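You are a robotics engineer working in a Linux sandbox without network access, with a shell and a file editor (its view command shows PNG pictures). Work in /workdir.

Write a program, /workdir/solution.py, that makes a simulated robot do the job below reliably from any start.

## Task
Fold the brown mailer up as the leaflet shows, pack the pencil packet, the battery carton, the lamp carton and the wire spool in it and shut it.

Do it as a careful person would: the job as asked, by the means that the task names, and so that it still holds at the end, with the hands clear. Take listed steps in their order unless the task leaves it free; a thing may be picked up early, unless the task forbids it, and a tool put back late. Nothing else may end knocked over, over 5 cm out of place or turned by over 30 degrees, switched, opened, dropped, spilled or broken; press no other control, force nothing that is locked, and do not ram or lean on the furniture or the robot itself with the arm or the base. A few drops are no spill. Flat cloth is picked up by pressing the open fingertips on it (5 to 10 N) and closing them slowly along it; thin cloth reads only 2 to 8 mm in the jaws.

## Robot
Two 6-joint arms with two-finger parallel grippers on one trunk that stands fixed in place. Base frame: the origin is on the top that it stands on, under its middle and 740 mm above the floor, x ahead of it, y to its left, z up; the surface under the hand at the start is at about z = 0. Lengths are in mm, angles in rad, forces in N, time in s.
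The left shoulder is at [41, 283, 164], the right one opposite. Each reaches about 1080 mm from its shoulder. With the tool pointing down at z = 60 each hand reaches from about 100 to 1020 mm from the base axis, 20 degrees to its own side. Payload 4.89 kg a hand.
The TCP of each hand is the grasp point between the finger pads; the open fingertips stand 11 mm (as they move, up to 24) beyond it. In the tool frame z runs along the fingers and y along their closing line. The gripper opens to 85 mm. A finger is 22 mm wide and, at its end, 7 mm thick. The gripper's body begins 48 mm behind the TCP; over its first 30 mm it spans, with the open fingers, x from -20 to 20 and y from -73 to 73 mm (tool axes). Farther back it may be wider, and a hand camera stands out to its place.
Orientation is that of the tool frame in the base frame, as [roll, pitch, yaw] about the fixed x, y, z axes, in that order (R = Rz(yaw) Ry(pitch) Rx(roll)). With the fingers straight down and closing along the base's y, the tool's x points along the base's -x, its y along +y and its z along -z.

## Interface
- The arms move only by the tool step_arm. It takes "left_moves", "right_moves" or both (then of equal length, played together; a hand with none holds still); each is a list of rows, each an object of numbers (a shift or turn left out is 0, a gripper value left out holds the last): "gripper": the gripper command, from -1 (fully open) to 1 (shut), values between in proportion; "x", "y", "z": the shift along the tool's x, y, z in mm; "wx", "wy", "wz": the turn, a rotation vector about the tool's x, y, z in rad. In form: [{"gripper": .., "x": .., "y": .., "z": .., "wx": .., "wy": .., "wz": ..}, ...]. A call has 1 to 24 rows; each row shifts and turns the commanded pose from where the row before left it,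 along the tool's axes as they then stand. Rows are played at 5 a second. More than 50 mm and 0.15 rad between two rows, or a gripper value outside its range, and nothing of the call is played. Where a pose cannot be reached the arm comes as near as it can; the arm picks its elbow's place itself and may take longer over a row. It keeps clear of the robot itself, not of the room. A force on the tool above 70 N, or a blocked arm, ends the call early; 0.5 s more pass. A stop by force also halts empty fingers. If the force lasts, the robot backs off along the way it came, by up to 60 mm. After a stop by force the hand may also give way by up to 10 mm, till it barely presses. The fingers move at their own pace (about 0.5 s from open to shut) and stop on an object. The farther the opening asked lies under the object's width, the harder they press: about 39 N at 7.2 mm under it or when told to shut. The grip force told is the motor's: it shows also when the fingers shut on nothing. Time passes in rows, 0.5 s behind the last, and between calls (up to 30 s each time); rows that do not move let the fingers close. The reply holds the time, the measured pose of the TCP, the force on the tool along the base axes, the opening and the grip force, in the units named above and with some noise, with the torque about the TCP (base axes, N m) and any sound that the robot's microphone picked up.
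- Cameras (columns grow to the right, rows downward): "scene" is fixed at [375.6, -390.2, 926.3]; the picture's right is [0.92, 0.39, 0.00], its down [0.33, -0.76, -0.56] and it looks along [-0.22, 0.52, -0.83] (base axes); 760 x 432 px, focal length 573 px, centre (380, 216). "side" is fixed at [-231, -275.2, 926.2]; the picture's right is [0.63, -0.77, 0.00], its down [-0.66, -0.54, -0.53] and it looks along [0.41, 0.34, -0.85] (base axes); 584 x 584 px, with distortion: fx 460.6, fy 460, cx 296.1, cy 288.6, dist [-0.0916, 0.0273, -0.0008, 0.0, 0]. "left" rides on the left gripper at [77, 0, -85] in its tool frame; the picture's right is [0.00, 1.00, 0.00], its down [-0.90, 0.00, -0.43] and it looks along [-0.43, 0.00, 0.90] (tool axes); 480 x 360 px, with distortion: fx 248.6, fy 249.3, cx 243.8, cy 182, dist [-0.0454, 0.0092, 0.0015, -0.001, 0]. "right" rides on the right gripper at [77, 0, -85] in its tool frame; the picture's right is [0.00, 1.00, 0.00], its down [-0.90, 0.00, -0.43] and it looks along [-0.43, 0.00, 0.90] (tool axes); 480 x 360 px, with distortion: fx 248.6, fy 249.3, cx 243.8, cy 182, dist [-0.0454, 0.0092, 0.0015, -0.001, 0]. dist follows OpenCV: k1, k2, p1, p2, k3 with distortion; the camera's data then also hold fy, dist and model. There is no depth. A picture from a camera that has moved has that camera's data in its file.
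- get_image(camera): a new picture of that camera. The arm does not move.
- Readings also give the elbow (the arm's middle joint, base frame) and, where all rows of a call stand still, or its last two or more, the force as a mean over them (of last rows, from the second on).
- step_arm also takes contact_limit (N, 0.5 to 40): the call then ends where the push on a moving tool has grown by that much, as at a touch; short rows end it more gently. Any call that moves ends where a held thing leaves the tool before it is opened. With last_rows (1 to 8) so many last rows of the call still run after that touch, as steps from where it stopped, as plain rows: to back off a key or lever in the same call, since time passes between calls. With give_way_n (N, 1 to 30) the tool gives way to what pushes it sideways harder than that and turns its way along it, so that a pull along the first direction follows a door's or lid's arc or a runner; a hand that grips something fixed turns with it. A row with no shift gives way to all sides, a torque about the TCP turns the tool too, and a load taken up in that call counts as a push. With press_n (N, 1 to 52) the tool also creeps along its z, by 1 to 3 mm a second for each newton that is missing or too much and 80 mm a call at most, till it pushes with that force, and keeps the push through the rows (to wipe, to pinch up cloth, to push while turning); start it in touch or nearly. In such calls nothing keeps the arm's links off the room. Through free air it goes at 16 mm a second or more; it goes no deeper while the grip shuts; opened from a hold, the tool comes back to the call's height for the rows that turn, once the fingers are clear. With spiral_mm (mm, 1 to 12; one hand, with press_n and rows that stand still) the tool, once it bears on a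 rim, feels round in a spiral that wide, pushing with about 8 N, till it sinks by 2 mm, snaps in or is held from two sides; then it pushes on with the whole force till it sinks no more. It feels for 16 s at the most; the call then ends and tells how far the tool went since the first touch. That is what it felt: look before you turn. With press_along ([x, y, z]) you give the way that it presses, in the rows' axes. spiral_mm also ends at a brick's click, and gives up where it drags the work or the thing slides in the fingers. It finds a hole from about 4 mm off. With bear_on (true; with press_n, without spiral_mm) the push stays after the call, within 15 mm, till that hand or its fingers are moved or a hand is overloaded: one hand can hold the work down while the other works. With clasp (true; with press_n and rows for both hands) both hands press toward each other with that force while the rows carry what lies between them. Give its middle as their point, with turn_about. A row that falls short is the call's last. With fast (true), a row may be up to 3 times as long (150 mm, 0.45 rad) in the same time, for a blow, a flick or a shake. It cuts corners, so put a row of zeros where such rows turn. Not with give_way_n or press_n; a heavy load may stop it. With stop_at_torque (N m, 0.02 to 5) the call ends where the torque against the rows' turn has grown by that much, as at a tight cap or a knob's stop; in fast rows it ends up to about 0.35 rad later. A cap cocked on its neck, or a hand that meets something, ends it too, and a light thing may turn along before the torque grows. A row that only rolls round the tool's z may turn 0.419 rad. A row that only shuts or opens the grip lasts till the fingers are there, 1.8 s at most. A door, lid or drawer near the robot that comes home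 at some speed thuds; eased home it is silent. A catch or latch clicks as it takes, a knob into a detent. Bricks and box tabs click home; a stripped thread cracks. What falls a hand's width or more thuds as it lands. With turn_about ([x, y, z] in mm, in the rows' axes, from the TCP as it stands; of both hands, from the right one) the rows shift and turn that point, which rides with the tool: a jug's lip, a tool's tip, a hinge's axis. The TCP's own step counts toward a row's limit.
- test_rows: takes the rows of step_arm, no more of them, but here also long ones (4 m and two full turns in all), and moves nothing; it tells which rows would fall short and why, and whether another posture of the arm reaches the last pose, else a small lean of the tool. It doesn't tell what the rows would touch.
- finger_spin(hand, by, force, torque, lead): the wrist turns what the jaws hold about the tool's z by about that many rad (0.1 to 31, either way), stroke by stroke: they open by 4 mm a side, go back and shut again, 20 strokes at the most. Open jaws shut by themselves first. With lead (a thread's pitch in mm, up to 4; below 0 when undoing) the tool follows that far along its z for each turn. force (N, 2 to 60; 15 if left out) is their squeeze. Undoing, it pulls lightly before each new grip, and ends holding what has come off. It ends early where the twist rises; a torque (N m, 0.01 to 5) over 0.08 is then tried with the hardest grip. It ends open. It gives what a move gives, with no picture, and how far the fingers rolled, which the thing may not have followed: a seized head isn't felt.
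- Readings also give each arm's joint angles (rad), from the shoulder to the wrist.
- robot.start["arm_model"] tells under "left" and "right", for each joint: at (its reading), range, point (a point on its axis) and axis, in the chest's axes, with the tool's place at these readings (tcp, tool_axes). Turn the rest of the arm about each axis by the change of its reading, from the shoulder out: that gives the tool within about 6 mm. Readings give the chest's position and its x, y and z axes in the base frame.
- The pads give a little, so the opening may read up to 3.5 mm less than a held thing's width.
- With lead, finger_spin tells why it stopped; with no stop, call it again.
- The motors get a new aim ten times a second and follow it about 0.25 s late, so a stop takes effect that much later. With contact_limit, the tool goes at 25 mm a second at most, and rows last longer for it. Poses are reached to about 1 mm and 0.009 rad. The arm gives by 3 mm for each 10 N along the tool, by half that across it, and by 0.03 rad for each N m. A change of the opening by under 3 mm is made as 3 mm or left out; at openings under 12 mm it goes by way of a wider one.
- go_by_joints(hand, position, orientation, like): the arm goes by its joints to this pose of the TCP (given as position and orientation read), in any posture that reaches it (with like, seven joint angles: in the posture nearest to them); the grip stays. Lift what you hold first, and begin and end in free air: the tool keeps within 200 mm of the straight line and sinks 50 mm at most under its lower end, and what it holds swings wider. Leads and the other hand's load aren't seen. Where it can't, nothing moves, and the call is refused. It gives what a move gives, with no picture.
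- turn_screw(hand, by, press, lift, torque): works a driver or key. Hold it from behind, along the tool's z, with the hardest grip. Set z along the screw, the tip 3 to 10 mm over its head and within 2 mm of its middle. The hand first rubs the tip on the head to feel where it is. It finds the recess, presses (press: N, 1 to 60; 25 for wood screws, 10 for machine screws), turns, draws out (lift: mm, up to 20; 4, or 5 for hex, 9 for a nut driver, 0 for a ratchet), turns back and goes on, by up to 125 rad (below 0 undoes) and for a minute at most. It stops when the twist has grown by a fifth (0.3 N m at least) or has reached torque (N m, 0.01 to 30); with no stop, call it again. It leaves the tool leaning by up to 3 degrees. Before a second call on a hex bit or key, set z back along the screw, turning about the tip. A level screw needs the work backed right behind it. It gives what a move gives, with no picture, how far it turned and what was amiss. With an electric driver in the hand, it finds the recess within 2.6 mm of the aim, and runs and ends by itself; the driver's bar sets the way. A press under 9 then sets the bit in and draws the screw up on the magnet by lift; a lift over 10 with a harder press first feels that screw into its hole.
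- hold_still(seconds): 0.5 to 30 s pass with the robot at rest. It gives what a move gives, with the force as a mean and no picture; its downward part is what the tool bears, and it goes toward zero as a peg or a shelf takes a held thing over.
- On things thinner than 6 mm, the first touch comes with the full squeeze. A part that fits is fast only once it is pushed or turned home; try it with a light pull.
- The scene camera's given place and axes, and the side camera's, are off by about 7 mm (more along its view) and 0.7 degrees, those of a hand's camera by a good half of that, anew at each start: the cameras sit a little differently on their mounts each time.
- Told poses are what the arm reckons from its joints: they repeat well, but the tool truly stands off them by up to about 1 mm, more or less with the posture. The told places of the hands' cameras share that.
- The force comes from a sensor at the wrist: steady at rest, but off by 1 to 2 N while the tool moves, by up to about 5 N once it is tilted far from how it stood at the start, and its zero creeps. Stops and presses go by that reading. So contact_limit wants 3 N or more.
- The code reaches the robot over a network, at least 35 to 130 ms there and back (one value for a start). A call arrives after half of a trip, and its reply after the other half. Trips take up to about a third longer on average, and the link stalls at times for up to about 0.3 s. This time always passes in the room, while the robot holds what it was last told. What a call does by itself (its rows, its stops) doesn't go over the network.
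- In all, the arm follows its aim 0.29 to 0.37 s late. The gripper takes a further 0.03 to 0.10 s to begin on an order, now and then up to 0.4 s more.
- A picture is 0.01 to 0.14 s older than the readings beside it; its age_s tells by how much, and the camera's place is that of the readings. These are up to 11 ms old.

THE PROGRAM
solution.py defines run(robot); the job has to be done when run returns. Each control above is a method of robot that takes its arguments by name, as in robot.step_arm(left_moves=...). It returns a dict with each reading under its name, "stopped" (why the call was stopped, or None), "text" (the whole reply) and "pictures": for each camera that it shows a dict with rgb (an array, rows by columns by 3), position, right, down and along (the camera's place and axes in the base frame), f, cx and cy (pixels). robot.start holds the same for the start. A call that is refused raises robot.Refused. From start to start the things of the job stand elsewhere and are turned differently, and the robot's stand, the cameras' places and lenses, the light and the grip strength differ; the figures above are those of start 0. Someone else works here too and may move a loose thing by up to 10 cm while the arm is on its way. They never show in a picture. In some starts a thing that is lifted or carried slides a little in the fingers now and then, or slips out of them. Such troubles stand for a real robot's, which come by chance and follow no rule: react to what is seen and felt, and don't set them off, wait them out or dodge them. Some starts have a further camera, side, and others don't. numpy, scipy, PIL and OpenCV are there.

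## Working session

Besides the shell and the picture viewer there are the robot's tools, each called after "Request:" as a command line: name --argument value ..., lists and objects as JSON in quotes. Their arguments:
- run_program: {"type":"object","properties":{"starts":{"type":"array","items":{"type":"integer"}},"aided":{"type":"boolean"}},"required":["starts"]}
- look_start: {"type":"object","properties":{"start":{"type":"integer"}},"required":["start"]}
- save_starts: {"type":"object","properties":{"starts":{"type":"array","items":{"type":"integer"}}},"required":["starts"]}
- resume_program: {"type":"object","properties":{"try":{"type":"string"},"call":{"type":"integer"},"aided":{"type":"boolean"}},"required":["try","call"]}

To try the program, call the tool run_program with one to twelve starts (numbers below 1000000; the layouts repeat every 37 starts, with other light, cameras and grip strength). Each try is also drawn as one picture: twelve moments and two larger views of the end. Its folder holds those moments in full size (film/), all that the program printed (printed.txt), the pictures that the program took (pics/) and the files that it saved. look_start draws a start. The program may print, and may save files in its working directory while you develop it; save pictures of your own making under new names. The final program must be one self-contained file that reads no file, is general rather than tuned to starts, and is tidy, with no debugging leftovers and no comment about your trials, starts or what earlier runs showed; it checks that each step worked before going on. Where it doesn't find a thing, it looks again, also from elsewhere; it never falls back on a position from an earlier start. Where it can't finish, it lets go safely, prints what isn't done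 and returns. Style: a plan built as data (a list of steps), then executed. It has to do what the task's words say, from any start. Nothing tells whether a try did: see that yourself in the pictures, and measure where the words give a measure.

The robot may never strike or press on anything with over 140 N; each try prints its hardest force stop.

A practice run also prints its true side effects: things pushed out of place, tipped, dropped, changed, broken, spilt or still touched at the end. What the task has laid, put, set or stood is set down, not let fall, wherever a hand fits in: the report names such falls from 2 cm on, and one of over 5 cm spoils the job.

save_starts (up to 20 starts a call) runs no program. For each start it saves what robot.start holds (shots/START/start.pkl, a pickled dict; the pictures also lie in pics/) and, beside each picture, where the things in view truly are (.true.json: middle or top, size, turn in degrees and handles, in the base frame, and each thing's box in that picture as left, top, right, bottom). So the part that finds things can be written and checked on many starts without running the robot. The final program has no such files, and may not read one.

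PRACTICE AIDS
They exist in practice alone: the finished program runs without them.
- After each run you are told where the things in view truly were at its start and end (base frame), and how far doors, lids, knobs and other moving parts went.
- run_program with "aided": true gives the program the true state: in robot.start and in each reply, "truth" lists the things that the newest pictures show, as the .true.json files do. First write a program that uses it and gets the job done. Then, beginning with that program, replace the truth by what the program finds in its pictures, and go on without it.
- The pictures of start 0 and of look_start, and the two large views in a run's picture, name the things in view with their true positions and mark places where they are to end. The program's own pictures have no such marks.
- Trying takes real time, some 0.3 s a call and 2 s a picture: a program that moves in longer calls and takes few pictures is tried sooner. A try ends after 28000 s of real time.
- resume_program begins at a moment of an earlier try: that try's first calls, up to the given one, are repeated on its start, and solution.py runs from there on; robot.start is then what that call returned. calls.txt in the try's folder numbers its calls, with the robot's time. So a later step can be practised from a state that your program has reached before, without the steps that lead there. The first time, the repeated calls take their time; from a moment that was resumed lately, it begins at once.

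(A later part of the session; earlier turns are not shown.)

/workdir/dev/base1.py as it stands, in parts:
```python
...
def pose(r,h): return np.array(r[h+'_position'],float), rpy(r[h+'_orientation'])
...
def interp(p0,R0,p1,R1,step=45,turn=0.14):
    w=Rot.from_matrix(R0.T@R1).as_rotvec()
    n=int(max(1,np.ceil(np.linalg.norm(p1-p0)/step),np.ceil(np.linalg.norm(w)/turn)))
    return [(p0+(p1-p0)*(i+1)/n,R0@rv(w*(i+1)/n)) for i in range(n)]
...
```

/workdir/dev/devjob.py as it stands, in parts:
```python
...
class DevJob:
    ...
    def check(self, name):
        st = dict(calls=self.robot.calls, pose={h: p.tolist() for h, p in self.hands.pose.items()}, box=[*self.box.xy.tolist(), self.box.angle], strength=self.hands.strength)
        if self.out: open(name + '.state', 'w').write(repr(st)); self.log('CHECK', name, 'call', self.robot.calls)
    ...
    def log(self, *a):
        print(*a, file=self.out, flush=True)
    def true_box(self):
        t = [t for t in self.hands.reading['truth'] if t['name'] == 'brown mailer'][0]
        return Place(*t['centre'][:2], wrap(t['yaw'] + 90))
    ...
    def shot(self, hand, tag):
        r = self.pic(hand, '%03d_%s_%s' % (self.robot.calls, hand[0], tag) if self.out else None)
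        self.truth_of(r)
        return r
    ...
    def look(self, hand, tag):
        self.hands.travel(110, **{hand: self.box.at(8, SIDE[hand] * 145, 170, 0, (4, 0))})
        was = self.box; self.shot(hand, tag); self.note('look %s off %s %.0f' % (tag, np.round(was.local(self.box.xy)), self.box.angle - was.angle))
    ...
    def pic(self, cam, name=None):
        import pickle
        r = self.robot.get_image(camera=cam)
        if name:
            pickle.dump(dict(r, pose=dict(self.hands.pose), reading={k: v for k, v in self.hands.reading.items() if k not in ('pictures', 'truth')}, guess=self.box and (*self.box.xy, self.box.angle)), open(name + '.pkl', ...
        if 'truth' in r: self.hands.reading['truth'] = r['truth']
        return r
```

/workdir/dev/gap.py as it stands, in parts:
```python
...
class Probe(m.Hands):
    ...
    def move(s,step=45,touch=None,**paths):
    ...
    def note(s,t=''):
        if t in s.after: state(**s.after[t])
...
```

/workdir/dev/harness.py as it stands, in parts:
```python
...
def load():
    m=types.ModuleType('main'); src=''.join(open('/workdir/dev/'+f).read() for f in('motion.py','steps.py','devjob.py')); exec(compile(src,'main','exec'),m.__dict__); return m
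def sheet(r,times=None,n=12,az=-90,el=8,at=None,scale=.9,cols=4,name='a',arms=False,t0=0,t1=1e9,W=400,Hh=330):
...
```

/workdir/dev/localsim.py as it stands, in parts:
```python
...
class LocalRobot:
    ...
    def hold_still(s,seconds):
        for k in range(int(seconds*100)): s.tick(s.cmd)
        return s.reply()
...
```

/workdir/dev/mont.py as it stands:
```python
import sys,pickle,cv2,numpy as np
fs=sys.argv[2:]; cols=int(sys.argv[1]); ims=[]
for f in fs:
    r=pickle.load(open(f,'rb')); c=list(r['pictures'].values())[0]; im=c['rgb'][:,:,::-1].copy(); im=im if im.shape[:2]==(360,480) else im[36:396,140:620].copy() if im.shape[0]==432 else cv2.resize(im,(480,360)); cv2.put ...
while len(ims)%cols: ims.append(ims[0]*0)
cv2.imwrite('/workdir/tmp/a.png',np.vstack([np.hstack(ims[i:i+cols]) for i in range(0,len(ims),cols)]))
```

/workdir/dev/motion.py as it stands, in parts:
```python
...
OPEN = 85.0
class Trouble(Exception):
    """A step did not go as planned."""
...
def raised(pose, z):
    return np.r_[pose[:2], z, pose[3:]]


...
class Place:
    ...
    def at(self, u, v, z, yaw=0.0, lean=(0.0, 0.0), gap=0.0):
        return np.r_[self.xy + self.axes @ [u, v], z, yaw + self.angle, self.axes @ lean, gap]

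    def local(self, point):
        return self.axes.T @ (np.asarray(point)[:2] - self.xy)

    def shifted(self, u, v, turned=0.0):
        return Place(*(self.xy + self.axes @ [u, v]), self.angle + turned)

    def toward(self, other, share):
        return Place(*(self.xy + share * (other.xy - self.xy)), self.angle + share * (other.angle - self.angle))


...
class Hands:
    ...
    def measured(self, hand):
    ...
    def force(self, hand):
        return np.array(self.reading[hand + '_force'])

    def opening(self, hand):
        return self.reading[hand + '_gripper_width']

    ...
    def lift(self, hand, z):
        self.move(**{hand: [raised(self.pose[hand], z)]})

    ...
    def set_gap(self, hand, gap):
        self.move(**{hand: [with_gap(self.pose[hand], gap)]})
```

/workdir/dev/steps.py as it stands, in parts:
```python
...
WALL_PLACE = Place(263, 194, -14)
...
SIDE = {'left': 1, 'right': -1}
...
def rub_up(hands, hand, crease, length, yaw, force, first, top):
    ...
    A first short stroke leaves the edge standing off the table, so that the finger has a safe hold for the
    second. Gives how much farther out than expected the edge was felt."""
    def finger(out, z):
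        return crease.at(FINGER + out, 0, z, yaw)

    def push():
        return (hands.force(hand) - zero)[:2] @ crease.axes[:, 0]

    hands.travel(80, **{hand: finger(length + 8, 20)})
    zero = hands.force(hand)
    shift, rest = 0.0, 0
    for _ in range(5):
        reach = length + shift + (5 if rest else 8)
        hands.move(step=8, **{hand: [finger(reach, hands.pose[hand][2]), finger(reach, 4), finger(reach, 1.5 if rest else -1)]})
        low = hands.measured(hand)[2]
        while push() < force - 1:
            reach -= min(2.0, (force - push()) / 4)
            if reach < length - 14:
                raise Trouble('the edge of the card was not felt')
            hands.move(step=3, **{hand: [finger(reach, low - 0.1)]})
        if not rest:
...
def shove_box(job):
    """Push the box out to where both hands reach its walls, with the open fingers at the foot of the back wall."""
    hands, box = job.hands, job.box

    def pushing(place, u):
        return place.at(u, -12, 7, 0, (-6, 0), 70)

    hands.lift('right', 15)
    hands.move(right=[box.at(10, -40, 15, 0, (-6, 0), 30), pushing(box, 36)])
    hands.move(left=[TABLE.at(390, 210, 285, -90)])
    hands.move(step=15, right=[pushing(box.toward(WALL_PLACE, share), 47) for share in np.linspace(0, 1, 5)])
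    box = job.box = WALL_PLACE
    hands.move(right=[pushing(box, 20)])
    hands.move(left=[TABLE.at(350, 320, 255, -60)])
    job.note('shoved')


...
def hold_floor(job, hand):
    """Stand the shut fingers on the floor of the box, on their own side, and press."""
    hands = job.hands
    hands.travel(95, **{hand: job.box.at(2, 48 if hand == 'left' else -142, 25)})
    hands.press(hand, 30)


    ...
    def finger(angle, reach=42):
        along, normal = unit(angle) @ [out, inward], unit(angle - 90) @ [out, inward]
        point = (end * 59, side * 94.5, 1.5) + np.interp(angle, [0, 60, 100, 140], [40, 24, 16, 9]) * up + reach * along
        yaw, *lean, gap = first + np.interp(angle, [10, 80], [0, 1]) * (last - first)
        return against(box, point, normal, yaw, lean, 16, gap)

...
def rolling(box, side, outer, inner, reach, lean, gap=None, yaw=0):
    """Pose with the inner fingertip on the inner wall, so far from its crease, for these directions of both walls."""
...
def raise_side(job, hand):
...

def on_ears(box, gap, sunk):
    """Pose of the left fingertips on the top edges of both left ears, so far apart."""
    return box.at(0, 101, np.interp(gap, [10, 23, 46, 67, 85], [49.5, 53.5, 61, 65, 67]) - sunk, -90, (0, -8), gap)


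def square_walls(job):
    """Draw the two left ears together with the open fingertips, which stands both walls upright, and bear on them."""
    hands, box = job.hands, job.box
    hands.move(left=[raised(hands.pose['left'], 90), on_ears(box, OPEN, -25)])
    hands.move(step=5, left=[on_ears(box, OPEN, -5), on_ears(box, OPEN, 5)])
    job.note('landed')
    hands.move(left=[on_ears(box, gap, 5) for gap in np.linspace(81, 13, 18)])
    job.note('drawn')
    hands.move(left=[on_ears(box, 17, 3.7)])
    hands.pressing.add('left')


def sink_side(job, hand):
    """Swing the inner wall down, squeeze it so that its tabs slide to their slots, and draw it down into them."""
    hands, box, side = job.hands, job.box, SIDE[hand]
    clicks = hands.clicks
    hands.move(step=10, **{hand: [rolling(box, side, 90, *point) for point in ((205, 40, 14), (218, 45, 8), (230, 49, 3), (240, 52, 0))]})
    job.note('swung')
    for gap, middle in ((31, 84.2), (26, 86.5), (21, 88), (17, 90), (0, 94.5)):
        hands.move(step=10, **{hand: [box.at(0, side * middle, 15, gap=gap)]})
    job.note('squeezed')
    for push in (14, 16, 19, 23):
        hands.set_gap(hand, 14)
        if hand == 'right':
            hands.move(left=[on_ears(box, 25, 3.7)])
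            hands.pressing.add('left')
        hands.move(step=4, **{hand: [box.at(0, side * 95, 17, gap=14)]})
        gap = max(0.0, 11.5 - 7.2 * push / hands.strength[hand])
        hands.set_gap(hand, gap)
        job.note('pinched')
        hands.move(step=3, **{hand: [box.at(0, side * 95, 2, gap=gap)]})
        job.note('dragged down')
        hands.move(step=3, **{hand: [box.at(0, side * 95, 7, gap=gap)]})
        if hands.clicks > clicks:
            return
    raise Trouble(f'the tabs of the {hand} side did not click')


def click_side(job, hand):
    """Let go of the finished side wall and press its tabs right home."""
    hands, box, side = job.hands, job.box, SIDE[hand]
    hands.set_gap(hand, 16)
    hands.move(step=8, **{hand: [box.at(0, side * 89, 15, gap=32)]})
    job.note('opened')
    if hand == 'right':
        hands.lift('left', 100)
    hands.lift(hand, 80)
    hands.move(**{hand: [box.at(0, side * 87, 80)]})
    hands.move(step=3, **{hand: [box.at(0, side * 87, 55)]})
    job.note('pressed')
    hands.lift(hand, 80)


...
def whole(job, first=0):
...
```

```bash
cd /workdir/dev; python3 - <<'E'
s=open('steps.py').read()
s=s.replace("reach = length + shift + (5 if rest else 8)","reach = length + shift + (5 if rest else 6)").replace("finger(length + 8, 20)","finger(length + 6, 20)")
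s=s.replace("pushing(box.toward(WALL_PLACE, share), 47)","pushing(box.toward(WALL_PLACE.shifted(1, 5), share), 47)")
open('steps.py','w').write(s)
E
./mk 081_start3 ears <<'E'
hands.lift('right', 60); hold_floor(job, 'left'); job.look('right', 'ears'); raise_side(job, 'right'); job.check('caged')
box=job.box
def walls(t):
    T={x['name'][13:]:x['now'] for x in job.pic('left')['truth'] if 'now' in x}
    job.log('%.1f'%hands.reading['clock'],t,[T.get(k) for k in('front wall','back wall','left front ear','left back ear')],'z %.1f'%hands.measured('left')[2],hands.force('left'),hands.reading['left_ft_torque'],hands.opening('left'),hands.reading['left_finger_force'],job.robot.calls)
hands.move(left=[raised(hands.pose['left'], 90), on_ears(box, OPEN, -25)]); job.shot('left','caged')
hands.move(step=5, left=[on_ears(box, OPEN, -5), on_ears(box, OPEN, 5)]); walls('landed')
for gaps in np.split(np.linspace(81, 13, 18),9):
    hands.move(left=[on_ears(box, gap, 5) for gap in gaps]); walls(gaps[-1])
job.shot('left','drawn')
E
```

```text
(no output)
```

Request:
resume_program --try "081_start3" --call 148 --aided true

```text
start 3: the program ran to its end; ended at 393 s after 56 calls; force stops 0; side effects: kit box left front ear is still touched; kit box left back ear is still touched; kit box right inner is still touched; picture: runs/082_start3/film.png
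truly, at the start (base frame, mm): brown mailer middle [104.0, 230.0, 2.0], turned -104.0 degrees; pencil packet middle [215.0, -165.0, 13.0], turned -87.0 degrees; brown mailer inside top [108.0, 229.0, 3.0], turned -104.0 degrees; battery carton middle [153.0, -153.0, 14.0], turned -95.0 degrees; lamp carton middle [90.0, -175.0, 13.0], turned -84.0 degrees; wire spool middle [25.0, -157.0, 14.0], turned -90.0 degrees; mailer leaflet middle [594.0, 143.0, 133.0], turned -99.0 degrees; brown mailer tuck flap middle [361.0, 167.0, 2.0], turned to -0.0 degrees (shut 90.0, open 0.0); brown mailer left lid wing middle [305.0, 294.0, 2.0], turned to 0.0 degrees (shut 90.0, open 0.0); locking disc middle [475.0, -73.0, 696.0], turned -90.0 degrees; brown mailer lid middle [278.0, 187.0, 2.0], turned to -0.0 degrees (shut 90.0, open 0.0); rotor hub middle [475.0, -15.0, 701.0], turned -90.0 degrees; brown mailer left back ear middle [219.0, 327.0, 2.0], turned to 0.0 degrees (shut 90.0, open 0.0); brown mailer back wall middle [192.0, 208.0, 2.0], turned to -0.0 degrees (shut 90.0, open 0.0); brown mailer right lid wing middle [252.0, 80.0, 2.0], turned to 0.0 degrees (shut 90.0, open 0.0)
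truly, at the end (base frame, mm): brown mailer middle [258.0, 191.0, 2.0], turned -103.0 degrees; pencil packet middle [215.0, -165.0, 13.0], turned -87.0 degrees; brown mailer inside top [262.0, 190.0, 3.0], turned -103.0 degrees; battery carton middle [153.0, -153.0, 14.0], turned -95.0 degrees; lamp carton middle [90.0, -175.0, 13.0], turned -84.0 degrees; wire spool middle [25.0, -157.0, 14.0], turned -90.0 degrees; brown mailer right wall top middle [237.0, 98.0, 67.0], turned to 54.5 degrees (shut 90.0, open 0.0); brown mailer right inner wall middle [244.0, 131.0, 67.0], turned to 37.6 degrees (shut 90.0, open 0.0); brown mailer right outer wall middle [236.0, 95.0, 33.0], turned to 90.4 degrees (shut 90.0, open 0.0); brown mailer left back ear middle [313.0, 281.0, 32.0], turned to 78.9 degrees (shut 90.0, open 0.0); brown mailer left front ear middle [247.0, 295.0, 32.0], turned to 80.3 degrees (shut 90.0, open 0.0); brown mailer right back ear middle [270.0, 91.0, 32.0], turned to 90.0 degrees (shut 90.0, open 0.0); brown mailer right front ear middle [205.0, 105.0, 32.0], turned to 90.0 degrees (shut 90.0, open 0.0); brown mailer left outer wall middle [286.0, 317.0, 2.0], turned to 0.0 degrees (shut 90.0, open 0.0); brown mailer right lid wing middle [303.0, 67.0, 122.0], turned to 0.2 degrees (shut 90.0, open 0.0); brown mailer left lid wing middle [351.0, 283.0, 122.0], turned to 0.2 degrees (shut 90.0, open 0.0)
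truly, parts that move: brown mailer tuck flap turns from 90 (shut) to 0 (open) degrees: -0 at the start, -41.7 to 104.2 on the way, 0.7 at the end; brown mailer left lid wing turns from 90 (shut) to 0 (open) degrees: 0 at the start, 0 to 0.3 on the way, 0.2 at the end; brown mailer lid turns from 90 (shut) to 0 (open) degrees: -0 at the start, -58.8 to 89.2 on the way, -8.1 at the end; brown mailer left back ear turns from 90 (shut) to 0 (open) degrees: 0 at the start, -26.2 to 160.3 on the way, 78.9 at the end; brown mailer back wall turns from 90 (shut) to 0 (open) degrees: -0 at the start, -0 to 147.1 on the way, 61.6 at the end; brown mailer right lid wing turns from 90 (shut) to 0 (open) degrees: 0 at the start, 0 to 0.2 on the way, 0.2 at the end; brown mailer right back ear turns from 90 (shut) to 0 (open) degrees: 0 at the start, -26.2 to 162.6 on the way, 90 at the end; brown mailer left outer wall turns from 90 (shut) to 0 (open) degrees: -0 at the start, -0 to 0.1 on the way, 0 at the end
```

```bash
cd /workdir; dev/T 11 . 190; grep CHECK runs/082*/log.txt; python3 dev/mont.py 2 runs/082*/*caged.pkl runs/082*/*drawn.pkl
```

```text
== 082_start3
316.2 side lifted 0.1 (258 190 2|-13) riw=38 lfe=83 lbe=82 rwt=14 bw=64 fw=72 rfe=82 L[-1 1 28] R[-1 -3 2] 
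340.9 landed [None, None, 82.8, 81.5] z 66.3 [1.1 1.5 8.7] [-0.09, 0.16, 0.04] 86.1 2.4 185
342.2 77.0 [None, None, 82.3, 81.0] z 64.1 [0.7 1.7 7.8] [-0.08, 0.06, 0.03] 76.4 2.5 187
344.3 69.0 [None, None, 82.8, 81.5] z 63.4 [0.1 1.2 6.6] [-0.14, -0.01, -0.01] 68.0 1.7 189
345.9 61.0 [None, None, 82.1, 80.9] z 62.0 [0.8 2.1 5.9] [-0.14, 0.08, 0.01] 59.7 0.6 191
356.8 53.0 [None, None, 82.7, 81.5] z 59.5 [1.2 1.1 5.7] [-0.07, 0.15, 0.03] 52.1 0.3 193
367.7 45.0 [None, None, 81.6, 80.5] z 57.8 [0. 1.1 5.8] [-0.11, 0.06, 0.02] 44.0 0.1 195
378.7 37.0 [None, None, 81.0, 79.7] z 56.0 [-0.1 0.9 5.4] [-0.08, -0.01, 0.02] 35.6 0.0 197
389.6 29.0 [None, None, 81.5, 80.2] z 53.3 [0.5 1.4 5.8] [-0.09, 0.04, 0.02] 26.7 0.1 199
391.6 21.0 [None, None, 80.7, 79.4] z 49.9 [-0.3 1. 3.2] [-0.12, -0.06, 0.0] 18.9 0.1 201
393.0 13.0 [None, None, 79.9, 78.6] z 48.0 [0.3 0.9 5.4] [-0.12, 0.04, 0.02] 10.8 0.0 203
CHECK caged call 181
```

View /workdir/tmp/a.png

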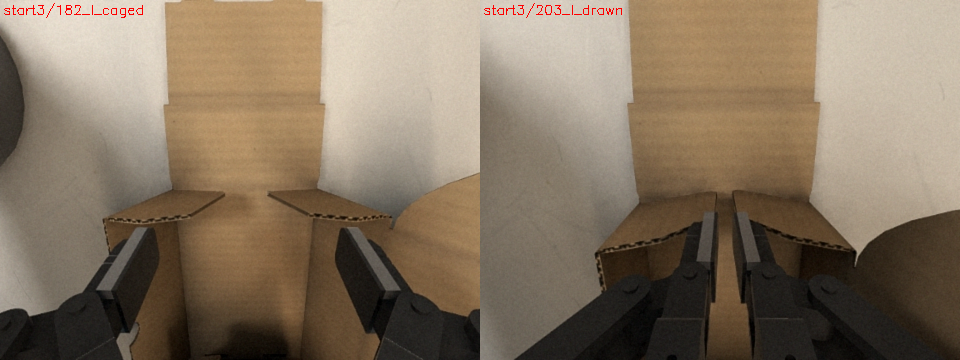

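```bash
cd /workdir/dev; cat >> devjob.py <<'E'
    def walls(self, t, cams=('side', 'scene', 'right')):
        T = {}
        for c in cams:
            try: T.update({x['name'][13:]: x['now'] for x in self.pic(c)['truth'] if 'now' in x})
            except self.robot.Refused: pass
        h = self.hands
        self.log('%.1f' % h.reading['clock'], t, np.round(self.box.local(self.true_box().xy)), *[T.get(k) for k in ('front wall', 'back wall', 'right outer wall', 'right wall top', 'right inner wall')], 'z%.1f' % h.measured('left')[2], h.force('left').round(), h.force('right').round(), h.opening('right'), h.clicks)
E
./mk 082_start3 caged <<'E'
box=job.box; job.pic('side')
square_walls(job); job.walls('squared')
for point in ((205, 40, 14), (218, 45, 8), (230, 49, 3), (240, 52, 0)):
    hands.move(step=10, right=[rolling(box, -1, 90, *point)]); job.walls(point[0])
for gap, middle in ((31, 84.2), (26, 86.5), (21, 88), (17, 90), (0, 94.5)):
    hands.move(step=10, right=[box.at(0, -middle, 15, gap=gap)]); job.walls(gap)
hands.set_gap('right',14); job.walls(14)
hands.move(left=[on_ears(box, 25, 3.7)]); job.walls('eased')
E
```

```text
(no output)
```

Request:
resume_program --try "082_start3" --call 181 --aided true

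```text
start 3: the program ran to its end; ended at 402 s after 55 calls; force stops 0; side effects: kit box left front ear is still touched; kit box left back ear is still touched; picture: runs/083_start3/film.png
truly, at the start (base frame, mm): brown mailer middle [104.0, 230.0, 2.0], turned -104.0 degrees; pencil packet middle [215.0, -165.0, 13.0], turned -87.0 degrees; brown mailer inside top [108.0, 229.0, 3.0], turned -104.0 degrees; battery carton middle [153.0, -153.0, 14.0], turned -95.0 degrees; lamp carton middle [90.0, -175.0, 13.0], turned -84.0 degrees; wire spool middle [25.0, -157.0, 14.0], turned -90.0 degrees; mailer leaflet middle [594.0, 143.0, 133.0], turned -99.0 degrees; brown mailer tuck flap middle [361.0, 167.0, 2.0], turned to -0.0 degrees (shut 90.0, open 0.0); brown mailer left lid wing middle [305.0, 294.0, 2.0], turned to 0.0 degrees (shut 90.0, open 0.0); locking disc middle [475.0, -73.0, 696.0], turned -90.0 degrees; brown mailer lid middle [278.0, 187.0, 2.0], turned to -0.0 degrees (shut 90.0, open 0.0); rotor hub middle [475.0, -15.0, 701.0], turned -90.0 degrees; brown mailer left back ear middle [219.0, 327.0, 2.0], turned to 0.0 degrees (shut 90.0, open 0.0); brown mailer back wall middle [192.0, 208.0, 2.0], turned to -0.0 degrees (shut 90.0, open 0.0); brown mailer right lid wing middle [252.0, 80.0, 2.0], turned to 0.0 degrees (shut 90.0, open 0.0)
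truly, at the end (base frame, mm): brown mailer middle [258.0, 190.0, 2.0], turned -103.0 degrees; pencil packet middle [215.0, -165.0, 13.0], turned -87.0 degrees; brown mailer inside top [262.0, 189.0, 3.0], turned -103.0 degrees; battery carton middle [153.0, -153.0, 14.0], turned -95.0 degrees; lamp carton middle [90.0, -175.0, 13.0], turned -84.0 degrees; wire spool middle [25.0, -157.0, 14.0], turned -90.0 degrees; brown mailer right inner wall middle [238.0, 101.0, 36.0], turned to 109.2 degrees (shut 90.0, open 0.0); brown mailer right outer wall middle [236.0, 94.0, 33.0], turned to 89.9 degrees (shut 90.0, open 0.0); brown mailer right wall top middle [237.0, 98.0, 66.0], turned to 69.4 degrees (shut 90.0, open 0.0); brown mailer right back ear middle [270.0, 90.0, 32.0], turned to 89.6 degrees (shut 90.0, open 0.0); brown mailer right front ear middle [203.0, 105.0, 33.0], turned to 89.6 degrees (shut 90.0, open 0.0); brown mailer left back ear middle [315.0, 283.0, 32.0], turned to 71.8 degrees (shut 90.0, open 0.0); brown mailer left front ear middle [246.0, 299.0, 33.0], turned to 71.8 degrees (shut 90.0, open 0.0); brown mailer left outer wall middle [287.0, 317.0, 2.0], turned to 0.4 degrees (shut 90.0, open 0.0); brown mailer left lid wing middle [353.0, 282.0, 121.0], turned to 0.2 degrees (shut 90.0, open 0.0); brown mailer left wall top middle [295.0, 351.0, 2.0], turned to -0.1 degrees (shut 90.0, open 0.0)
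truly, parts that move: brown mailer tuck flap turns from 90 (shut) to 0 (open) degrees: -0 at the start, -0 to -0 on the way, -0 at the end; brown mailer left lid wing turns from 90 (shut) to 0 (open) degrees: 0 at the start, 0 to 0.2 on the way, 0.2 at the end; brown mailer lid turns from 90 (shut) to 0 (open) degrees: -0 at the start, -8.1 to -0 on the way, -8.1 at the end; brown mailer left back ear turns from 90 (shut) to 0 (open) degrees: 0 at the start, 0 to 81.7 on the way, 71.8 at the end; brown mailer back wall turns from 90 (shut) to 0 (open) degrees: -0 at the start, -0 to 64.1 on the way, 61.4 at the end; brown mailer right lid wing turns from 90 (shut) to 0 (open) degrees: 0 at the start, 0 to 0.2 on the way, 0.2 at the end; brown mailer right outer wall turns from 90 (shut) to 0 (open) degrees: -0.1 at the start, -0.1 to 102.9 on the way, 89.9 at the end; brown mailer right wall top turns from 90 (shut) to 0 (open) degrees: 1 at the start, -0 to 99.2 on the way, 69.4 at the end
```

```bash
cd /workdir; dev/T 14 . 190
```

```text
== 083_start3
340.9 landed (258 190 2|-13) rwt=34 riw=41 row=103 lbe=82 lfe=83 rbe=119 rfe=125 L[1 2 10]w86.1/4 R[-1 0 3] 
376.6 drawn (258 191 2|-13) rwt=54 riw=37 lbe=79 lfe=80 L[0 2 5] R[-1 1 1] 
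378.3 squared [-0. 1.] None None 90.4 53.7 37.3 z48.2 [0. 1. 3.] [-1. 1. 1.] 40.0 0
379.9 205 [-0. 1.] None None 90.4 71.7 38.7 z48.3 [0. 1. 3.] [-1. 1. 2.] 40.0 0
381.6 218 [-0. 1.] None None 89.9 86.4 37.5 z48.3 [0. 1. 3.] [-1. 1. 2.] 40.0 0
383.2 230 [-0. 1.] None None 90.2 98.9 38.6 z48.4 [0. 1. 4.] [0. 1. 2.] 34.8 0
385.4 240 [-1. 3.] None None 90.3 99.2 52.3 z48.4 [0. 1. 4.] [0. 1. 2.] 30.8 0
387.1 31 [-1. 3.] None None 90.1 99.0 59.2 z48.4 [0. 1. 4.] [0. 2. 2.] 30.8 0
389.2 26 [-0. 1.] None None 89.1 97.6 63.6 z48.6 [0. 1. 5.] [0. 4. 1.] 25.9 0
393.6 21 [0. 4.] None None 89.4 72.8 100.2 z48.8 [1. 1. 5.] [-0. 1. 0.] 22.4 0
395.7 17 [0. 4.] None None 89.4 72.7 100.2 z48.8 [1. 1. 5.] [1. 3. -0.] 17.6 0
397.8 0 [0. 0.] None None 90.0 69.5 110.6 z48.9 [0. 1. 6.] [0. 2. -0.] 9.2 0
399.4 14 [0. 0.] None None 89.9 69.4 109.2 z48.8 [1. 1. 5.] [0. 1. -0.] 14.0 0
401.5 eased [0. 0.] None None 89.9 69.4 109.2 z50.7 [1. 2. 3.] [0. 1. -0.] 14.0 0
```

```bash
cd /workdir/dev; python3 - <<'E'
s=open('steps.py').read()
a=s.index('def on_ears(box'); b=s.index('def click_side(job')
new='''def square_walls(job):
    """Draw the two left ears together with the open fingertips, which stands both walls upright, and bear on them."""
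    hands, box = job.hands, job.box

    def tips(gap, sunk):
        return box.at(0, 104, np.interp(gap, [23, 46, 67, 85], [53.5, 61, 65, 67]) - sunk, -90, (0, -8), gap)

    hands.move(left=[raised(hands.pose['left'], 90), tips(OPEN, -25)])
    hands.move(step=5, left=[tips(OPEN, -5), tips(OPEN, 5)])
    hands.move(left=[tips(gap, 6) for gap in np.linspace(80, 25, 12)] + [tips(25, 7)])
    job.note('drawn')
    hands.move(left=[tips(25, 4.2)])
    hands.pressing.add('left')


def sink_side(job, hand):
    """Swing the inner wall down, squeeze it so that its tabs slide to their slots, and draw it down into them."""
    hands, box, side = job.hands, job.box, SIDE[hand]
    clicks = hands.clicks
    hands.move(step=10, **{hand: [rolling(box, side, 90, *point) for point in ((205, 40, 14), (218, 45, 8), (230, 49, 3), (240, 52, 0))]})
    job.note('swung')
    for push in (14, 17, 20, 24):
        for gap, middle in ((31, 84.2), (26, 86.5), (21, 88), (17, 90), (0, 94.5), (14, 95)):
            hands.move(step=10, **{hand: [box.at(0, side * middle, 16, gap=gap)]})
        gap = max(0.0, 11.5 - 7.2 * push / hands.strength[hand])
        hands.set_gap(hand, gap)
        job.note('pinched')
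        hands.move(step=3, **{hand: [box.at(0, side * 95, 2, gap=gap)]})
        job.note('dragged down')
        hands.move(step=3, **{hand: [box.at(0, side * 95, 7, gap=gap)]})
        if hands.clicks > clicks:
            return
        hands.set_gap(hand, 16)
        hands.move(step=5, **{hand: [box.at(0, side * 87, 8, gap=31)]})
        if hand == 'right':
            square_walls(job)
    raise Trouble(f'the tabs of the {hand} side did not click')


'''
open('steps.py','w').write(s[:a]+new+s[b:])
E
./mk <<'E'
whole(job)
E
```

```text
(no output)
```

Request:
run_program --starts '[3,15,6,13]' --aided true

```text
start 3: the program ran to its end; ended at 727 s after 412 calls; force stops 0; side effects: none; picture: runs/084_start3/film.png
truly, at the start (base frame, mm): brown mailer middle [104.0, 230.0, 2.0], turned -104.0 degrees; pencil packet middle [215.0, -165.0, 13.0], turned -87.0 degrees; brown mailer inside top [108.0, 229.0, 3.0], turned -104.0 degrees; battery carton middle [153.0, -153.0, 14.0], turned -95.0 degrees; lamp carton middle [90.0, -175.0, 13.0], turned -84.0 degrees; wire spool middle [25.0, -157.0, 14.0], turned -90.0 degrees; mailer leaflet middle [594.0, 143.0, 133.0], turned -99.0 degrees; brown mailer tuck flap middle [361.0, 167.0, 2.0], turned to -0.0 degrees (shut 90.0, open 0.0); brown mailer left lid wing middle [305.0, 294.0, 2.0], turned to 0.0 degrees (shut 90.0, open 0.0); locking disc middle [475.0, -73.0, 696.0], turned -90.0 degrees; brown mailer lid middle [278.0, 187.0, 2.0], turned to -0.0 degrees (shut 90.0, open 0.0); rotor hub middle [475.0, -15.0, 701.0], turned -90.0 degrees; brown mailer left back ear middle [219.0, 327.0, 2.0], turned to 0.0 degrees (shut 90.0, open 0.0); brown mailer back wall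 middle [192.0, 208.0, 2.0], turned to -0.0 degrees (shut 90.0, open 0.0); brown mailer right lid wing middle [252.0, 80.0, 2.0], turned to 0.0 degrees (shut 90.0, open 0.0)
truly, at the end (base frame, mm): brown mailer middle [274.0, 100.0, 2.0], turned -96.0 degrees; pencil packet middle [289.0, 158.0, 12.0], turned -5.0 degrees; brown mailer inside top [278.0, 100.0, 3.0], turned -96.0 degrees; battery carton middle [293.0, 41.0, 13.0], turned 3.0 degrees; lamp carton middle [298.0, 110.0, 12.0], turned -6.0 degrees; wire spool middle [247.0, 77.0, 13.0], turned -109.0 degrees; brown mailer right wall top middle [264.0, 6.0, 64.0], turned to 92.6 degrees (shut 90.0, open 0.0); brown mailer left wall top middle [285.0, 195.0, 64.0], turned to 93.8 degrees (shut 90.0, open 0.0); brown mailer right back ear middle [296.0, 2.0, 31.0], turned to 89.5 degrees (shut 90.0, open 0.0); brown mailer right lid wing middle [266.0, 14.0, 39.0], turned to 89.2 degrees (shut 90.0, open 0.0); brown mailer right outer wall middle [264.0, 2.0, 33.0], turned to 89.6 degrees (shut 90.0, open 0.0); brown mailer right inner wall middle [264.0, 10.0, 33.0], turned to 86.7 degrees (shut 90.0, open 0.0); brown mailer left lid wing middle [284.0, 187.0, 39.0], turned to 89.4 degrees (shut 90.0, open 0.0); brown mailer left outer wall middle [285.0, 198.0, 33.0], turned to 89.6 degrees (shut 90.0, open 0.0); brown mailer left inner wall middle [284.0, 191.0, 33.0], turned to 85.5 degrees (shut 90.0, open 0.0); brown mailer left back ear middle [317.0, 191.0, 31.0], turned to 89.5 degrees (shut 90.0, open 0.0)
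truly, parts that move: brown mailer tuck flap turns from 90 (shut) to 0 (open) degrees: -0 at the start, -41.9 to 117.2 on the way, 88.3 at the end; brown mailer left lid wing turns from 90 (shut) to 0 (open) degrees: 0 at the start, -0.5 to 172 on the way, 89.4 at the end; brown mailer lid turns from 90 (shut) to 0 (open) degrees: -0 at the start, -59.2 to 91.3 on the way, 91.3 at the end; brown mailer left back ear turns from 90 (shut) to 0 (open) degrees: 0 at the start, -27.9 to 172 on the way, 89.5 at the end; brown mailer back wall turns from 90 (shut) to 0 (open) degrees: -0 at the start, -0 to 147.7 on the way, 89.5 at the end; brown mailer right lid wing turns from 90 (shut) to 0 (open) degrees: 0 at the start, 0 to 172 on the way, 89.2 at the end; brown mailer right back ear turns from 90 (shut) to 0 (open) degrees: 0 at the start, -27.9 to 162.5 on the way, 89.5 at the end; brown mailer left outer wall turns from 90 (shut) to 0 (open) degrees: -0 at the start, -0.1 to 90.4 on the way, 89.6 at the end

start 15: the program ran to its end; ended at 462 s after 250 calls; force stops 0; side effects: kit box is still touched; kit box left back ear is still touched; kit box right inner is still touched; picture: runs/084_start15/film.png
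truly, at the start (base frame, mm): brown mailer middle [50.0, 188.0, 2.0], turned -80.0 degrees; pencil packet middle [210.0, -141.0, 13.0], turned -88.0 degrees; brown mailer inside top [54.0, 189.0, 3.0], turned -80.0 degrees; battery carton middle [148.0, -128.0, 14.0], turned -96.0 degrees; lamp carton middle [85.0, -149.0, 13.0], turned -85.0 degrees; wire spool middle [20.0, -131.0, 14.0], turned -91.0 degrees; mailer leaflet middle [572.0, 107.0, 133.0], turned -77.0 degrees; calculator middle [620.0, -475.0, 10.0], turned -102.0 degrees; orange t-shirt middle [359.0, -441.0, 39.0], its own corners (two of the hem, then the upper outer ends) [[419.0, -417.0, 5.0], [368.0, -464.0, 5.0], [251.0, -430.0, 5.0], [334.0, -402.0, 5.0]], the middle of its top edge [343.0, -419.0, 80.0], 17% lying open; wind scoop middle [589.0, -136.0, 713.0], turned -1.0 degrees
truly, at the end (base frame, mm): brown mailer middle [256.0, 191.0, 5.0], turned -101.0 degrees; pencil packet middle [210.0, -141.0, 13.0], turned -88.0 degrees; brown mailer inside top [260.0, 190.0, 7.0], turned -101.0 degrees; battery carton middle [148.0, -128.0, 14.0], turned -96.0 degrees; lamp carton middle [85.0, -149.0, 13.0], turned -85.0 degrees; wire spool middle [20.0, -131.0, 14.0], turned -91.0 degrees; brown mailer right inner wall middle [240.0, 113.0, 46.0], turned to 101.4 degrees (shut 90.0, open 0.0); brown mailer right outer wall middle [236.0, 96.0, 40.0], turned to 89.8 degrees (shut 90.0, open 0.0); brown mailer right back ear middle [268.0, 93.0, 38.0], turned to 89.6 degrees (shut 90.0, open 0.0); brown mailer right front ear middle [201.0, 106.0, 42.0], turned to 89.5 degrees (shut 90.0, open 0.0); brown mailer right wall top middle [237.0, 100.0, 74.0], turned to 57.4 degrees (shut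 90.0, open 0.0); brown mailer left back ear middle [309.0, 288.0, 31.0], turned to 69.3 degrees (shut 90.0, open 0.0); brown mailer left front ear middle [238.0, 302.0, 35.0], turned to 68.4 degrees (shut 90.0, open 0.0); brown mailer left lid wing middle [350.0, 289.0, 120.0], turned to -0.7 degrees (shut 90.0, open 0.0); brown mailer left outer wall middle [281.0, 318.0, 2.0], turned to 3.0 degrees (shut 90.0, open 0.0); brown mailer left wall top middle [288.0, 353.0, 2.0], turned to 0.7 degrees (shut 90.0, open 0.0)
truly, parts that move: brown mailer tuck flap turns from 90 (shut) to 0 (open) degrees: -0 at the start, -41.7 to 102.7 on the way, 0.8 at the end; brown mailer lid turns from 90 (shut) to 0 (open) degrees: -0 at the start, -60.5 to 88 on the way, -10.5 at the end; brown mailer left lid wing turns from 90 (shut) to 0 (open) degrees: 0 at the start, -0.7 to 0.1 on the way, -0.7 at the end; brown mailer right lid wing turns from 90 (shut) to 0 (open) degrees: 0 at the start, 0 to 0.3 on the way, 0.2 at the end; brown mailer back wall turns from 90 (shut) to 0 (open) degrees: -0 at the start, -0.1 to 147.7 on the way, 80.8 at the end; brown mailer right back ear turns from 90 (shut) to 0 (open) degrees: 0 at the start, -28 to 164.1 on the way, 89.6 at the end; brown mailer right outer wall turns from 90 (shut) to 0 (open) degrees: -0 at the start, -0.1 to 101.5 on the way, 89.8 at the end; brown mailer right wall top turns from 90 (shut) to 0 (open) degrees: 0 at the start, -0.1 to 76.4 on the way, 57.4 at the end

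start 6: the program ran to its end; ended at 472 s after 255 calls; force stops 0; side effects: kit box left back ear is still touched; kit box right inner is still touched; kit box lid is still touched; kit box right side is still touched; picture: runs/084_start6/film.png
truly, at the start (base frame, mm): brown mailer middle [85.0, 191.0, 2.0], turned -104.0 degrees; pencil packet middle [226.0, -149.0, 13.0], turned -86.0 degrees; brown mailer inside top [89.0, 190.0, 3.0], turned -104.0 degrees; battery carton middle [164.0, -138.0, 14.0], turned -94.0 degrees; lamp carton middle [101.0, -161.0, 13.0], turned -83.0 degrees; wire spool middle [36.0, -144.0, 14.0], turned -89.0 degrees; mailer leaflet middle [541.0, 78.0, 133.0], turned -79.0 degrees; calculator middle [620.0, -475.0, 10.0], turned -102.0 degrees; orange t-shirt middle [359.0, -441.0, 39.0], its own corners (two of the hem, then the upper outer ends) [[419.0, -417.0, 5.0], [368.0, -464.0, 5.0], [251.0, -430.0, 5.0], [334.0, -402.0, 5.0]], the middle of its top edge [343.0, -419.0, 80.0], 17% lying open; brown mailer tuck flap middle [342.0, 129.0, 2.0], turned to -0.0 degrees (shut 90.0, open 0.0); shirt tub middle [340.0, -455.0, 35.0], turned 0.0 degrees; brown mailer left lid wing middle [286.0, 256.0, 2.0], turned to 0.0 degrees (shut 90.0, open 0.0); brown mailer lid middle [259.0, 149.0, 2.0], turned to -0.0 degrees (shut 90.0, open 0.0)
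truly, at the end (base frame, mm): brown mailer middle [244.0, 194.0, 2.0], turned -100.0 degrees; pencil packet middle [226.0, -149.0, 13.0], turned -86.0 degrees; brown mailer inside top [247.0, 193.0, 3.0], turned -100.0 degrees; battery carton middle [164.0, -138.0, 14.0], turned -94.0 degrees; lamp carton middle [101.0, -161.0, 13.0], turned -83.0 degrees; wire spool middle [36.0, -144.0, 14.0], turned -89.0 degrees; brown mailer right inner wall middle [229.0, 112.0, 39.0], turned to 104.7 degrees (shut 90.0, open 0.0); brown mailer right outer wall middle [227.0, 96.0, 33.0], turned to 89.2 degrees (shut 90.0, open 0.0); brown mailer right back ear middle [259.0, 95.0, 31.0], turned to 89.5 degrees (shut 90.0, open 0.0); brown mailer right wall top middle [227.0, 99.0, 67.0], turned to 56.3 degrees (shut 90.0, open 0.0); brown mailer right front ear middle [190.0, 107.0, 36.0], turned to 89.4 degrees (shut 90.0, open 0.0); brown mailer left back ear middle [293.0, 288.0, 31.0], turned to 74.9 degrees (shut 90.0, open 0.0); brown mailer left lid wing middle [341.0, 289.0, 118.0], turned to -1.5 degrees (shut 90.0, open 0.0); brown mailer left front ear middle [223.0, 302.0, 35.0], turned to 72.9 degrees (shut 90.0, open 0.0); brown mailer left outer wall middle [266.0, 322.0, 2.0], turned to 0.3 degrees (shut 90.0, open 0.0); brown mailer back wall middle [301.0, 184.0, 33.0], turned to 91.4 degrees (shut 90.0, open 0.0)
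truly, parts that move: brown mailer tuck flap turns from 90 (shut) to 0 (open) degrees: -0 at the start, -41.6 to 103 on the way, 0.9 at the end; brown mailer left lid wing turns from 90 (shut) to 0 (open) degrees: 0 at the start, -2.6 to 0.2 on the way, -1.5 at the end; brown mailer lid turns from 90 (shut) to 0 (open) degrees: -0 at the start, -60.3 to 88.3 on the way, -10.2 at the end; brown mailer left back ear turns from 90 (shut) to 0 (open) degrees: 0 at the start, -28.1 to 158.8 on the way, 74.9 at the end; brown mailer right lid wing turns from 90 (shut) to 0 (open) degrees: 0 at the start, 0 to 0.3 on the way, 0.2 at the end; brown mailer back wall turns from 90 (shut) to 0 (open) degrees: -0 at the start, -0 to 147.8 on the way, 91.4 at the end; brown mailer left outer wall turns from 90 (shut) to 0 (open) degrees: -0 at the start, -0 to 3.2 on the way, 0.3 at the end; brown mailer right back ear turns from 90 (shut) to 0 (open) degrees: 0 at the start, -28.1 to 163.4 on the way, 89.5 at the end

start 13: the program ran to its end; ended at 734 s after 416 calls; force stops 0; side effects: none; picture: runs/084_start13/film.png
truly, at the start (base frame, mm): brown mailer middle [145.0, 161.0, 2.0], turned -119.0 degrees; pencil packet middle [207.0, -150.0, 13.0], turned -88.0 degrees; brown mailer inside top [149.0, 159.0, 3.0], turned -119.0 degrees; battery carton middle [145.0, -136.0, 14.0], turned -96.0 degrees; lamp carton middle [82.0, -157.0, 13.0], turned -85.0 degrees; wire spool middle [17.0, -138.0, 14.0], turned -91.0 degrees; mailer leaflet middle [622.0, 78.0, 133.0], turned -91.0 degrees; brown mailer left lid wing middle [356.0, 171.0, 2.0], turned to 0.0 degrees (shut 90.0, open 0.0); brown mailer tuck flap middle [377.0, 33.0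, 2.0], turned to -0.0 degrees (shut 90.0, open 0.0); orange t-shirt middle [359.0, -441.0, 39.0], its own corners (two of the hem, then the upper outer ends) [[419.0, -417.0, 5.0], [368.0, -464.0, 5.0], [251.0, -431.0, 5.0], [334.0, -402.0, 5.0]], the middle of its top edge [343.0, -419.0, 80.0], 17% lying open; brown mailer left back ear middle [282.0, 224.0, 2.0], turned to 0.0 degrees (shut 90.0, open 0.0); spindle cap middle [475.0, -131.0, 700.0], turned 90.0 degrees; brown mailer lid middle [302.0, 75.0, 2.0], turned to -0.0 degrees (shut 90.0, open 0.0); locking disc middle [475.0, -73.0, 696.0], turned -90.0 degrees; shirt tub middle [340.0, -455.0, 35.0], turned 0.0 degrees; calculator middle [620.0, -475.0, 10.0], turned -102.0 degrees
truly, at the end (base frame, mm): brown mailer middle [276.0, 103.0, 2.0], turned -96.0 degrees; pencil packet middle [290.0, 164.0, 12.0], turned -4.0 degrees; brown mailer inside top [280.0, 103.0, 3.0], turned -96.0 degrees; battery carton middle [296.0, 41.0, 13.0], turned 4.0 degrees; lamp carton middle [298.0, 111.0, 12.0], turned -6.0 degrees; wire spool middle [248.0, 80.0, 13.0], turned -110.0 degrees; brown mailer right wall top middle [266.0, 9.0, 65.0], turned to 89.7 degrees (shut 90.0, open 0.0); brown mailer left wall top middle [286.0, 198.0, 64.0], turned to 91.7 degrees (shut 90.0, open 0.0); brown mailer right back ear middle [298.0, 5.0, 31.0], turned to 89.5 degrees (shut 90.0, open 0.0); brown mailer right lid wing middle [268.0, 16.0, 39.0], turned to 89.3 degrees (shut 90.0, open 0.0); brown mailer right outer wall middle [266.0, 5.0, 33.0], turned to 89.6 degrees (shut 90.0, open 0.0); brown mailer right inner wall middle [266.0, 12.0, 34.0], turned to 89.7 degrees (shut 90.0, open 0.0); brown mailer left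 lid wing middle [286.0, 190.0, 39.0], turned to 89.1 degrees (shut 90.0, open 0.0); brown mailer left outer wall middle [286.0, 201.0, 33.0], turned to 89.6 degrees (shut 90.0, open 0.0); brown mailer left inner wall middle [286.0, 194.0, 33.0], turned to 87.6 degrees (shut 90.0, open 0.0); brown mailer left back ear middle [318.0, 195.0, 31.0], turned to 89.5 degrees (shut 90.0, open 0.0)
truly, parts that move: brown mailer left lid wing turns from 90 (shut) to 0 (open) degrees: 0 at the start, -0.2 to 172 on the way, 89.1 at the end; brown mailer tuck flap turns from 90 (shut) to 0 (open) degrees: -0 at the start, -41.5 to 117.1 on the way, 88.3 at the end; brown mailer left back ear turns from 90 (shut) to 0 (open) degrees: 0 at the start, -27.3 to 172 on the way, 89.5 at the end; brown mailer lid turns from 90 (shut) to 0 (open) degrees: -0 at the start, -59.5 to 91.3 on the way, 91.3 at the end; brown mailer left inner wall turns from 90 (shut) to 0 (open) degrees: 0 at the start, -0.1 to 108.8 on the way, 87.6 at the end; brown mailer right lid wing turns from 90 (shut) to 0 (open) degrees: 0 at the start, 0 to 172 on the way, 89.3 at the end; brown mailer left wall top turns from 90 (shut) to 0 (open) degrees: 0 at the start, -0.2 to 99.4 on the way, 91.7 at the end; brown mailer left outer wall turns from 90 (shut) to 0 (open) degrees: -0 at the start, -0 to 90.4 on the way, 89.6 at the end
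```

```bash
cd /workdir; f(){ sed 's/  */ /g; s/ t0)/)/; s/\[ /[/g' | cut -c1-175; }; for s in 15 6; do echo $s; grep -v "CHECK\|bite\|==" runs/084_start$s/log.txt | sed -n '/look front/,$p' | f | grep -v "ear left\|rubbed" | head -16; done;  for s in 3 13; do echo $s; grep "drawn\|swung\|pinched" runs/084_start$s/log.txt | head -3| f; done; grep -h JUMP runs/084*/log.txt; grep "CHECK .*ears" runs/084_start{6,15}/log.txt
```

```text
15
200.8 look front off [2. 0.] 1 (264 193 2|-14) bw=63 fw=76 lbe=-10 l=-10 lfe=-16 rbe=-10 L[6 -3 32] R[0 0 -1] 
219.4 ear pushed (262 193 2|-14) rfe=158 fw=74 bw=63 lbe=-10 lfe=-16 rbe=-10 L[-2 -1 28] R[1 0 2] 
234.7 ear pushed (262 193 2|-14) rbe=164 bw=64 fw=71 rfe=81 lbe=-10 lfe=-16 L[-1 -1 28] R[0 0 2] 
240.3 look rears off [-2. -0.] 0 (262 193 2|-14) bw=63 fw=71 lbe=-10 lfe=-16 l=-10 L[-2 -1 28] R[0 0 -1] 
250.3 look rears off [-0. 1.] 0 (262 194 2|-14) rwt=1 rfe=81 bw=63 fw=71 lbe=-10 L[0 0 -1] R[-1 -1 28] 
260.6 ear pushed (262 194 2|-14) rwt=1 lfe=162 rfe=81 fw=73 bw=63 L[0 0 0] R[-1 -1 28] 
275.5 ear pushed (262 194 2|-14) lbe=158 rwt=1 rfe=81 bw=67 lfe=83 L[-1 2 0] R[-1 -1 28] 
281.0 look ears off [0. 0.] 0 (262 194 2|-14) rwt=1 rfe=81 bw=64 fw=71 lbe=81 L[0 0 -2] R[-1 -1 28] 
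290.1 look ears off [-1. -1.] 0 (261 193 2|-14) lfe=83 lbe=81 fw=71 bw=64 l=-10 L[-3 2 28] R[1 0 0] 
316.1 side lifted 0.6 (261 193 2|-14) riw=39 lfe=83 lbe=81 rwt=13 fw=71 bw=64 rfe=80 L[-2 2 27] R[0 -3 2] 
349.5 drawn (261 193 2|-14) rwt=51 riw=40 lfe=81 lbe=79 L[0 2 9] R[1 1 5] 
352.4 swung (262 195 2|-14) riw=80 rwt=73 lfe=83 lbe=80 L[0 1 5] R[0 0 2] 
362.5 pinched (261 193 2|-14) riw=111 rwt=69 lfe=79 lbe=76 L[1 0 5] R[0 3 1]w9.3/17 
364.9 dragged down (261 194 2|-14) riw=111 rwt=69 lfe=79 lbe=76 L[1 1 5] R[-2 -4 14]w9.6/11 
377.8 drawn (260 192 2|-14) riw=98 rwt=62 lfe=75 lbe=71 L[0 1 3] R[0 0 1] 
390.5 pinched (260 192 4|-15 t2) riw=115 rwt=64 lfe=74 lbe=69 low=2 L[0 2 3] R[-1 -2 0]w9.6/16 
6
200.3 look front off [3. 0.] 0 (263 192 2|-14) bw=63 fw=76 lbe=-10 l=-10 lfe=-16 rbe=-10 L[4 -3 38] R[0 1 0] 
218.7 ear pushed (261 193 2|-14) rfe=159 fw=73 bw=63 lbe=-10 lfe=-16 rbe=-10 L[-2 0 29] R[1 0 0] 
233.9 ear pushed (261 193 2|-14) rbe=163 bw=64 fw=72 rfe=81 lbe=-10 lfe=-16 L[-2 0 29] R[-1 0 0] 
239.5 look rears off [-2. 0.] 0 (261 193 2|-14) bw=64 fw=72 lbe=-10 lfe=-16 l=-10 rbe=83 L[-2 0 29] R[0 0 1] 
249.5 look rears off [0. 0.] 0 (261 193 2|-14) rwt=1 rfe=81 rbe=83 bw=64 fw=72 lbe=-10 L[0 0 0] R[0 0 31] 
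259.8 ear pushed (261 193 2|-14) rwt=1 lfe=162 rfe=81 rbe=83 fw=74 bw=64 L[1 0 0] R[0 0 31] 
274.6 ear pushed (261 193 2|-14) lbe=159 rwt=1 rbe=83 rfe=81 bw=67 lfe=83 L[-1 0 1] R[0 0 31] 
280.2 look ears off [0. 0.] 0 (261 193 2|-14) rwt=1 rfe=81 rbe=83 bw=64 fw=71 lbe=81 L[0 0 0] R[0 0 31] 
290.0 look ears off [-1. -1.] 0 (260 192 2|-14) lfe=83 lbe=81 fw=71 bw=64 l=-10 L[-2 1 29] R[-1 0 0] 
313.7 side lifted 0.6 (260 192 2|-14) riw=38 lfe=83 lbe=81 rwt=14 fw=71 bw=64 rfe=81 L[-1 2 28] R[-1 -3 1] 
370.0 drawn (260 192 2|-14) rwt=50 riw=41 lfe=81 lbe=80 L[-1 2 10] R[1 0 2] 
372.9 swung (261 194 2|-14) riw=80 rwt=72 lfe=82 lbe=80 L[-1 0 8] R[0 2 2] 
383.6 pinched (260 192 2|-14) riw=111 rwt=69 lbe=77 lfe=79 L[-1 0 9] R[1 2 -1]w9.3/8 
385.3 dragged down (260 192 2|-14) riw=111 rwt=69 lbe=77 lfe=79 L[-1 0 9] R[0 -1 11]w9.3/8 
396.2 drawn (257 191 2|-12) riw=98 rwt=62 lbe=77 lfe=78 low=1 L[6 -2 31]w27.6/6 R[-1 0 1] 
409.2 pinched (257 192 4|-13 t1) riw=118 rwt=62 lbe=75 lfe=74 low=2 L[0 0 8] R[0 1 0]w9.6/15 
3
357.2 drawn (259 192 2|-14) rwt=54 riw=38 lbe=78 lfe=80 L[0 2 6] R[-1 1 1] 
360.9 swung (259 194 2|-14) riw=59 lfe=82 lbe=80 L[-1 1 3] R[0 2 2] 
371.0 pinched (259 192 2|-14) riw=100 rwt=80 lfe=74 lbe=72 L[1 1 4] R[0 2 0]w9.7/4 
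13
374.7 drawn (258 194 2|-13) rwt=52 riw=37 lfe=80 lbe=78 L[0 0 7] R[-1 0 0] 
377.8 swung (259 195 2|-13) rwt=99 riw=50 lfe=80 lbe=78 L[0 0 4] R[0 1 3] 
387.6 pinched (258 194 2|-13) riw=100 rwt=80 lfe=74 lbe=72 L[1 -1 4] R[0 1 0]w9.5/6 
JUMP 319 battery carton [292.0, 52.0, 20.0] 4.0 [292.0, 42.0, 13.0] 4.0 {'left': array([284., 103.,  90.])}
runs/084_start6/log.txt:CHECK rears call 130
runs/084_start6/log.txt:CHECK ears call 150
runs/084_start15/log.txt:CHECK rears call 126
runs/084_start15/log.txt:CHECK ears call 146
```

```bash
cd /workdir/dev; cat > /tmp/body <<'E'
hands.lift('right', 60); hold_floor(job, 'left'); job.look('right', 'ears'); raise_side(job, 'right'); job.check('caged')
box=job.box
def tips(gap, sunk): return box.at(0, 104, np.interp(gap, [23, 46, 67, 85], [53.5, 61, 65, 67]) - sunk, -90, (0, -8), gap)
def w(t):
    r=job.robot.hold_still(seconds=0.5); T={x['name'][13:]:x for c in('side','scene','left') for x in job.pic(c)['truth'] if 'now' in x}
    job.log(t,'z %.1f'%hands.measured('left')[2],np.round(np.array(r['left_force'])-zero,1),r['left_ft_torque'],[T[k]['centre'][2] for k in('left front ear','left back ear') if k in T],[T.get(k,{}).get('now') for k in('front wall','back wall','right wall top')])
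hands.move(left=[raised(hands.pose['left'], 90), tips(OPEN, -25)]); zero=hands.force('left')
hands.move(step=5, left=[tips(OPEN, -5), tips(OPEN, 5)])
hands.move(left=[tips(gap, 5) for gap in np.linspace(80, 25, 12)]); w(5)
for s in (6,7,8,9,10,11,8,6,5,4,3,2,1):
    hands.move(left=[tips(25,s)]); w(s)
E
./mk 084_start6 ears < /tmp/body
```

```text
(no output)
```

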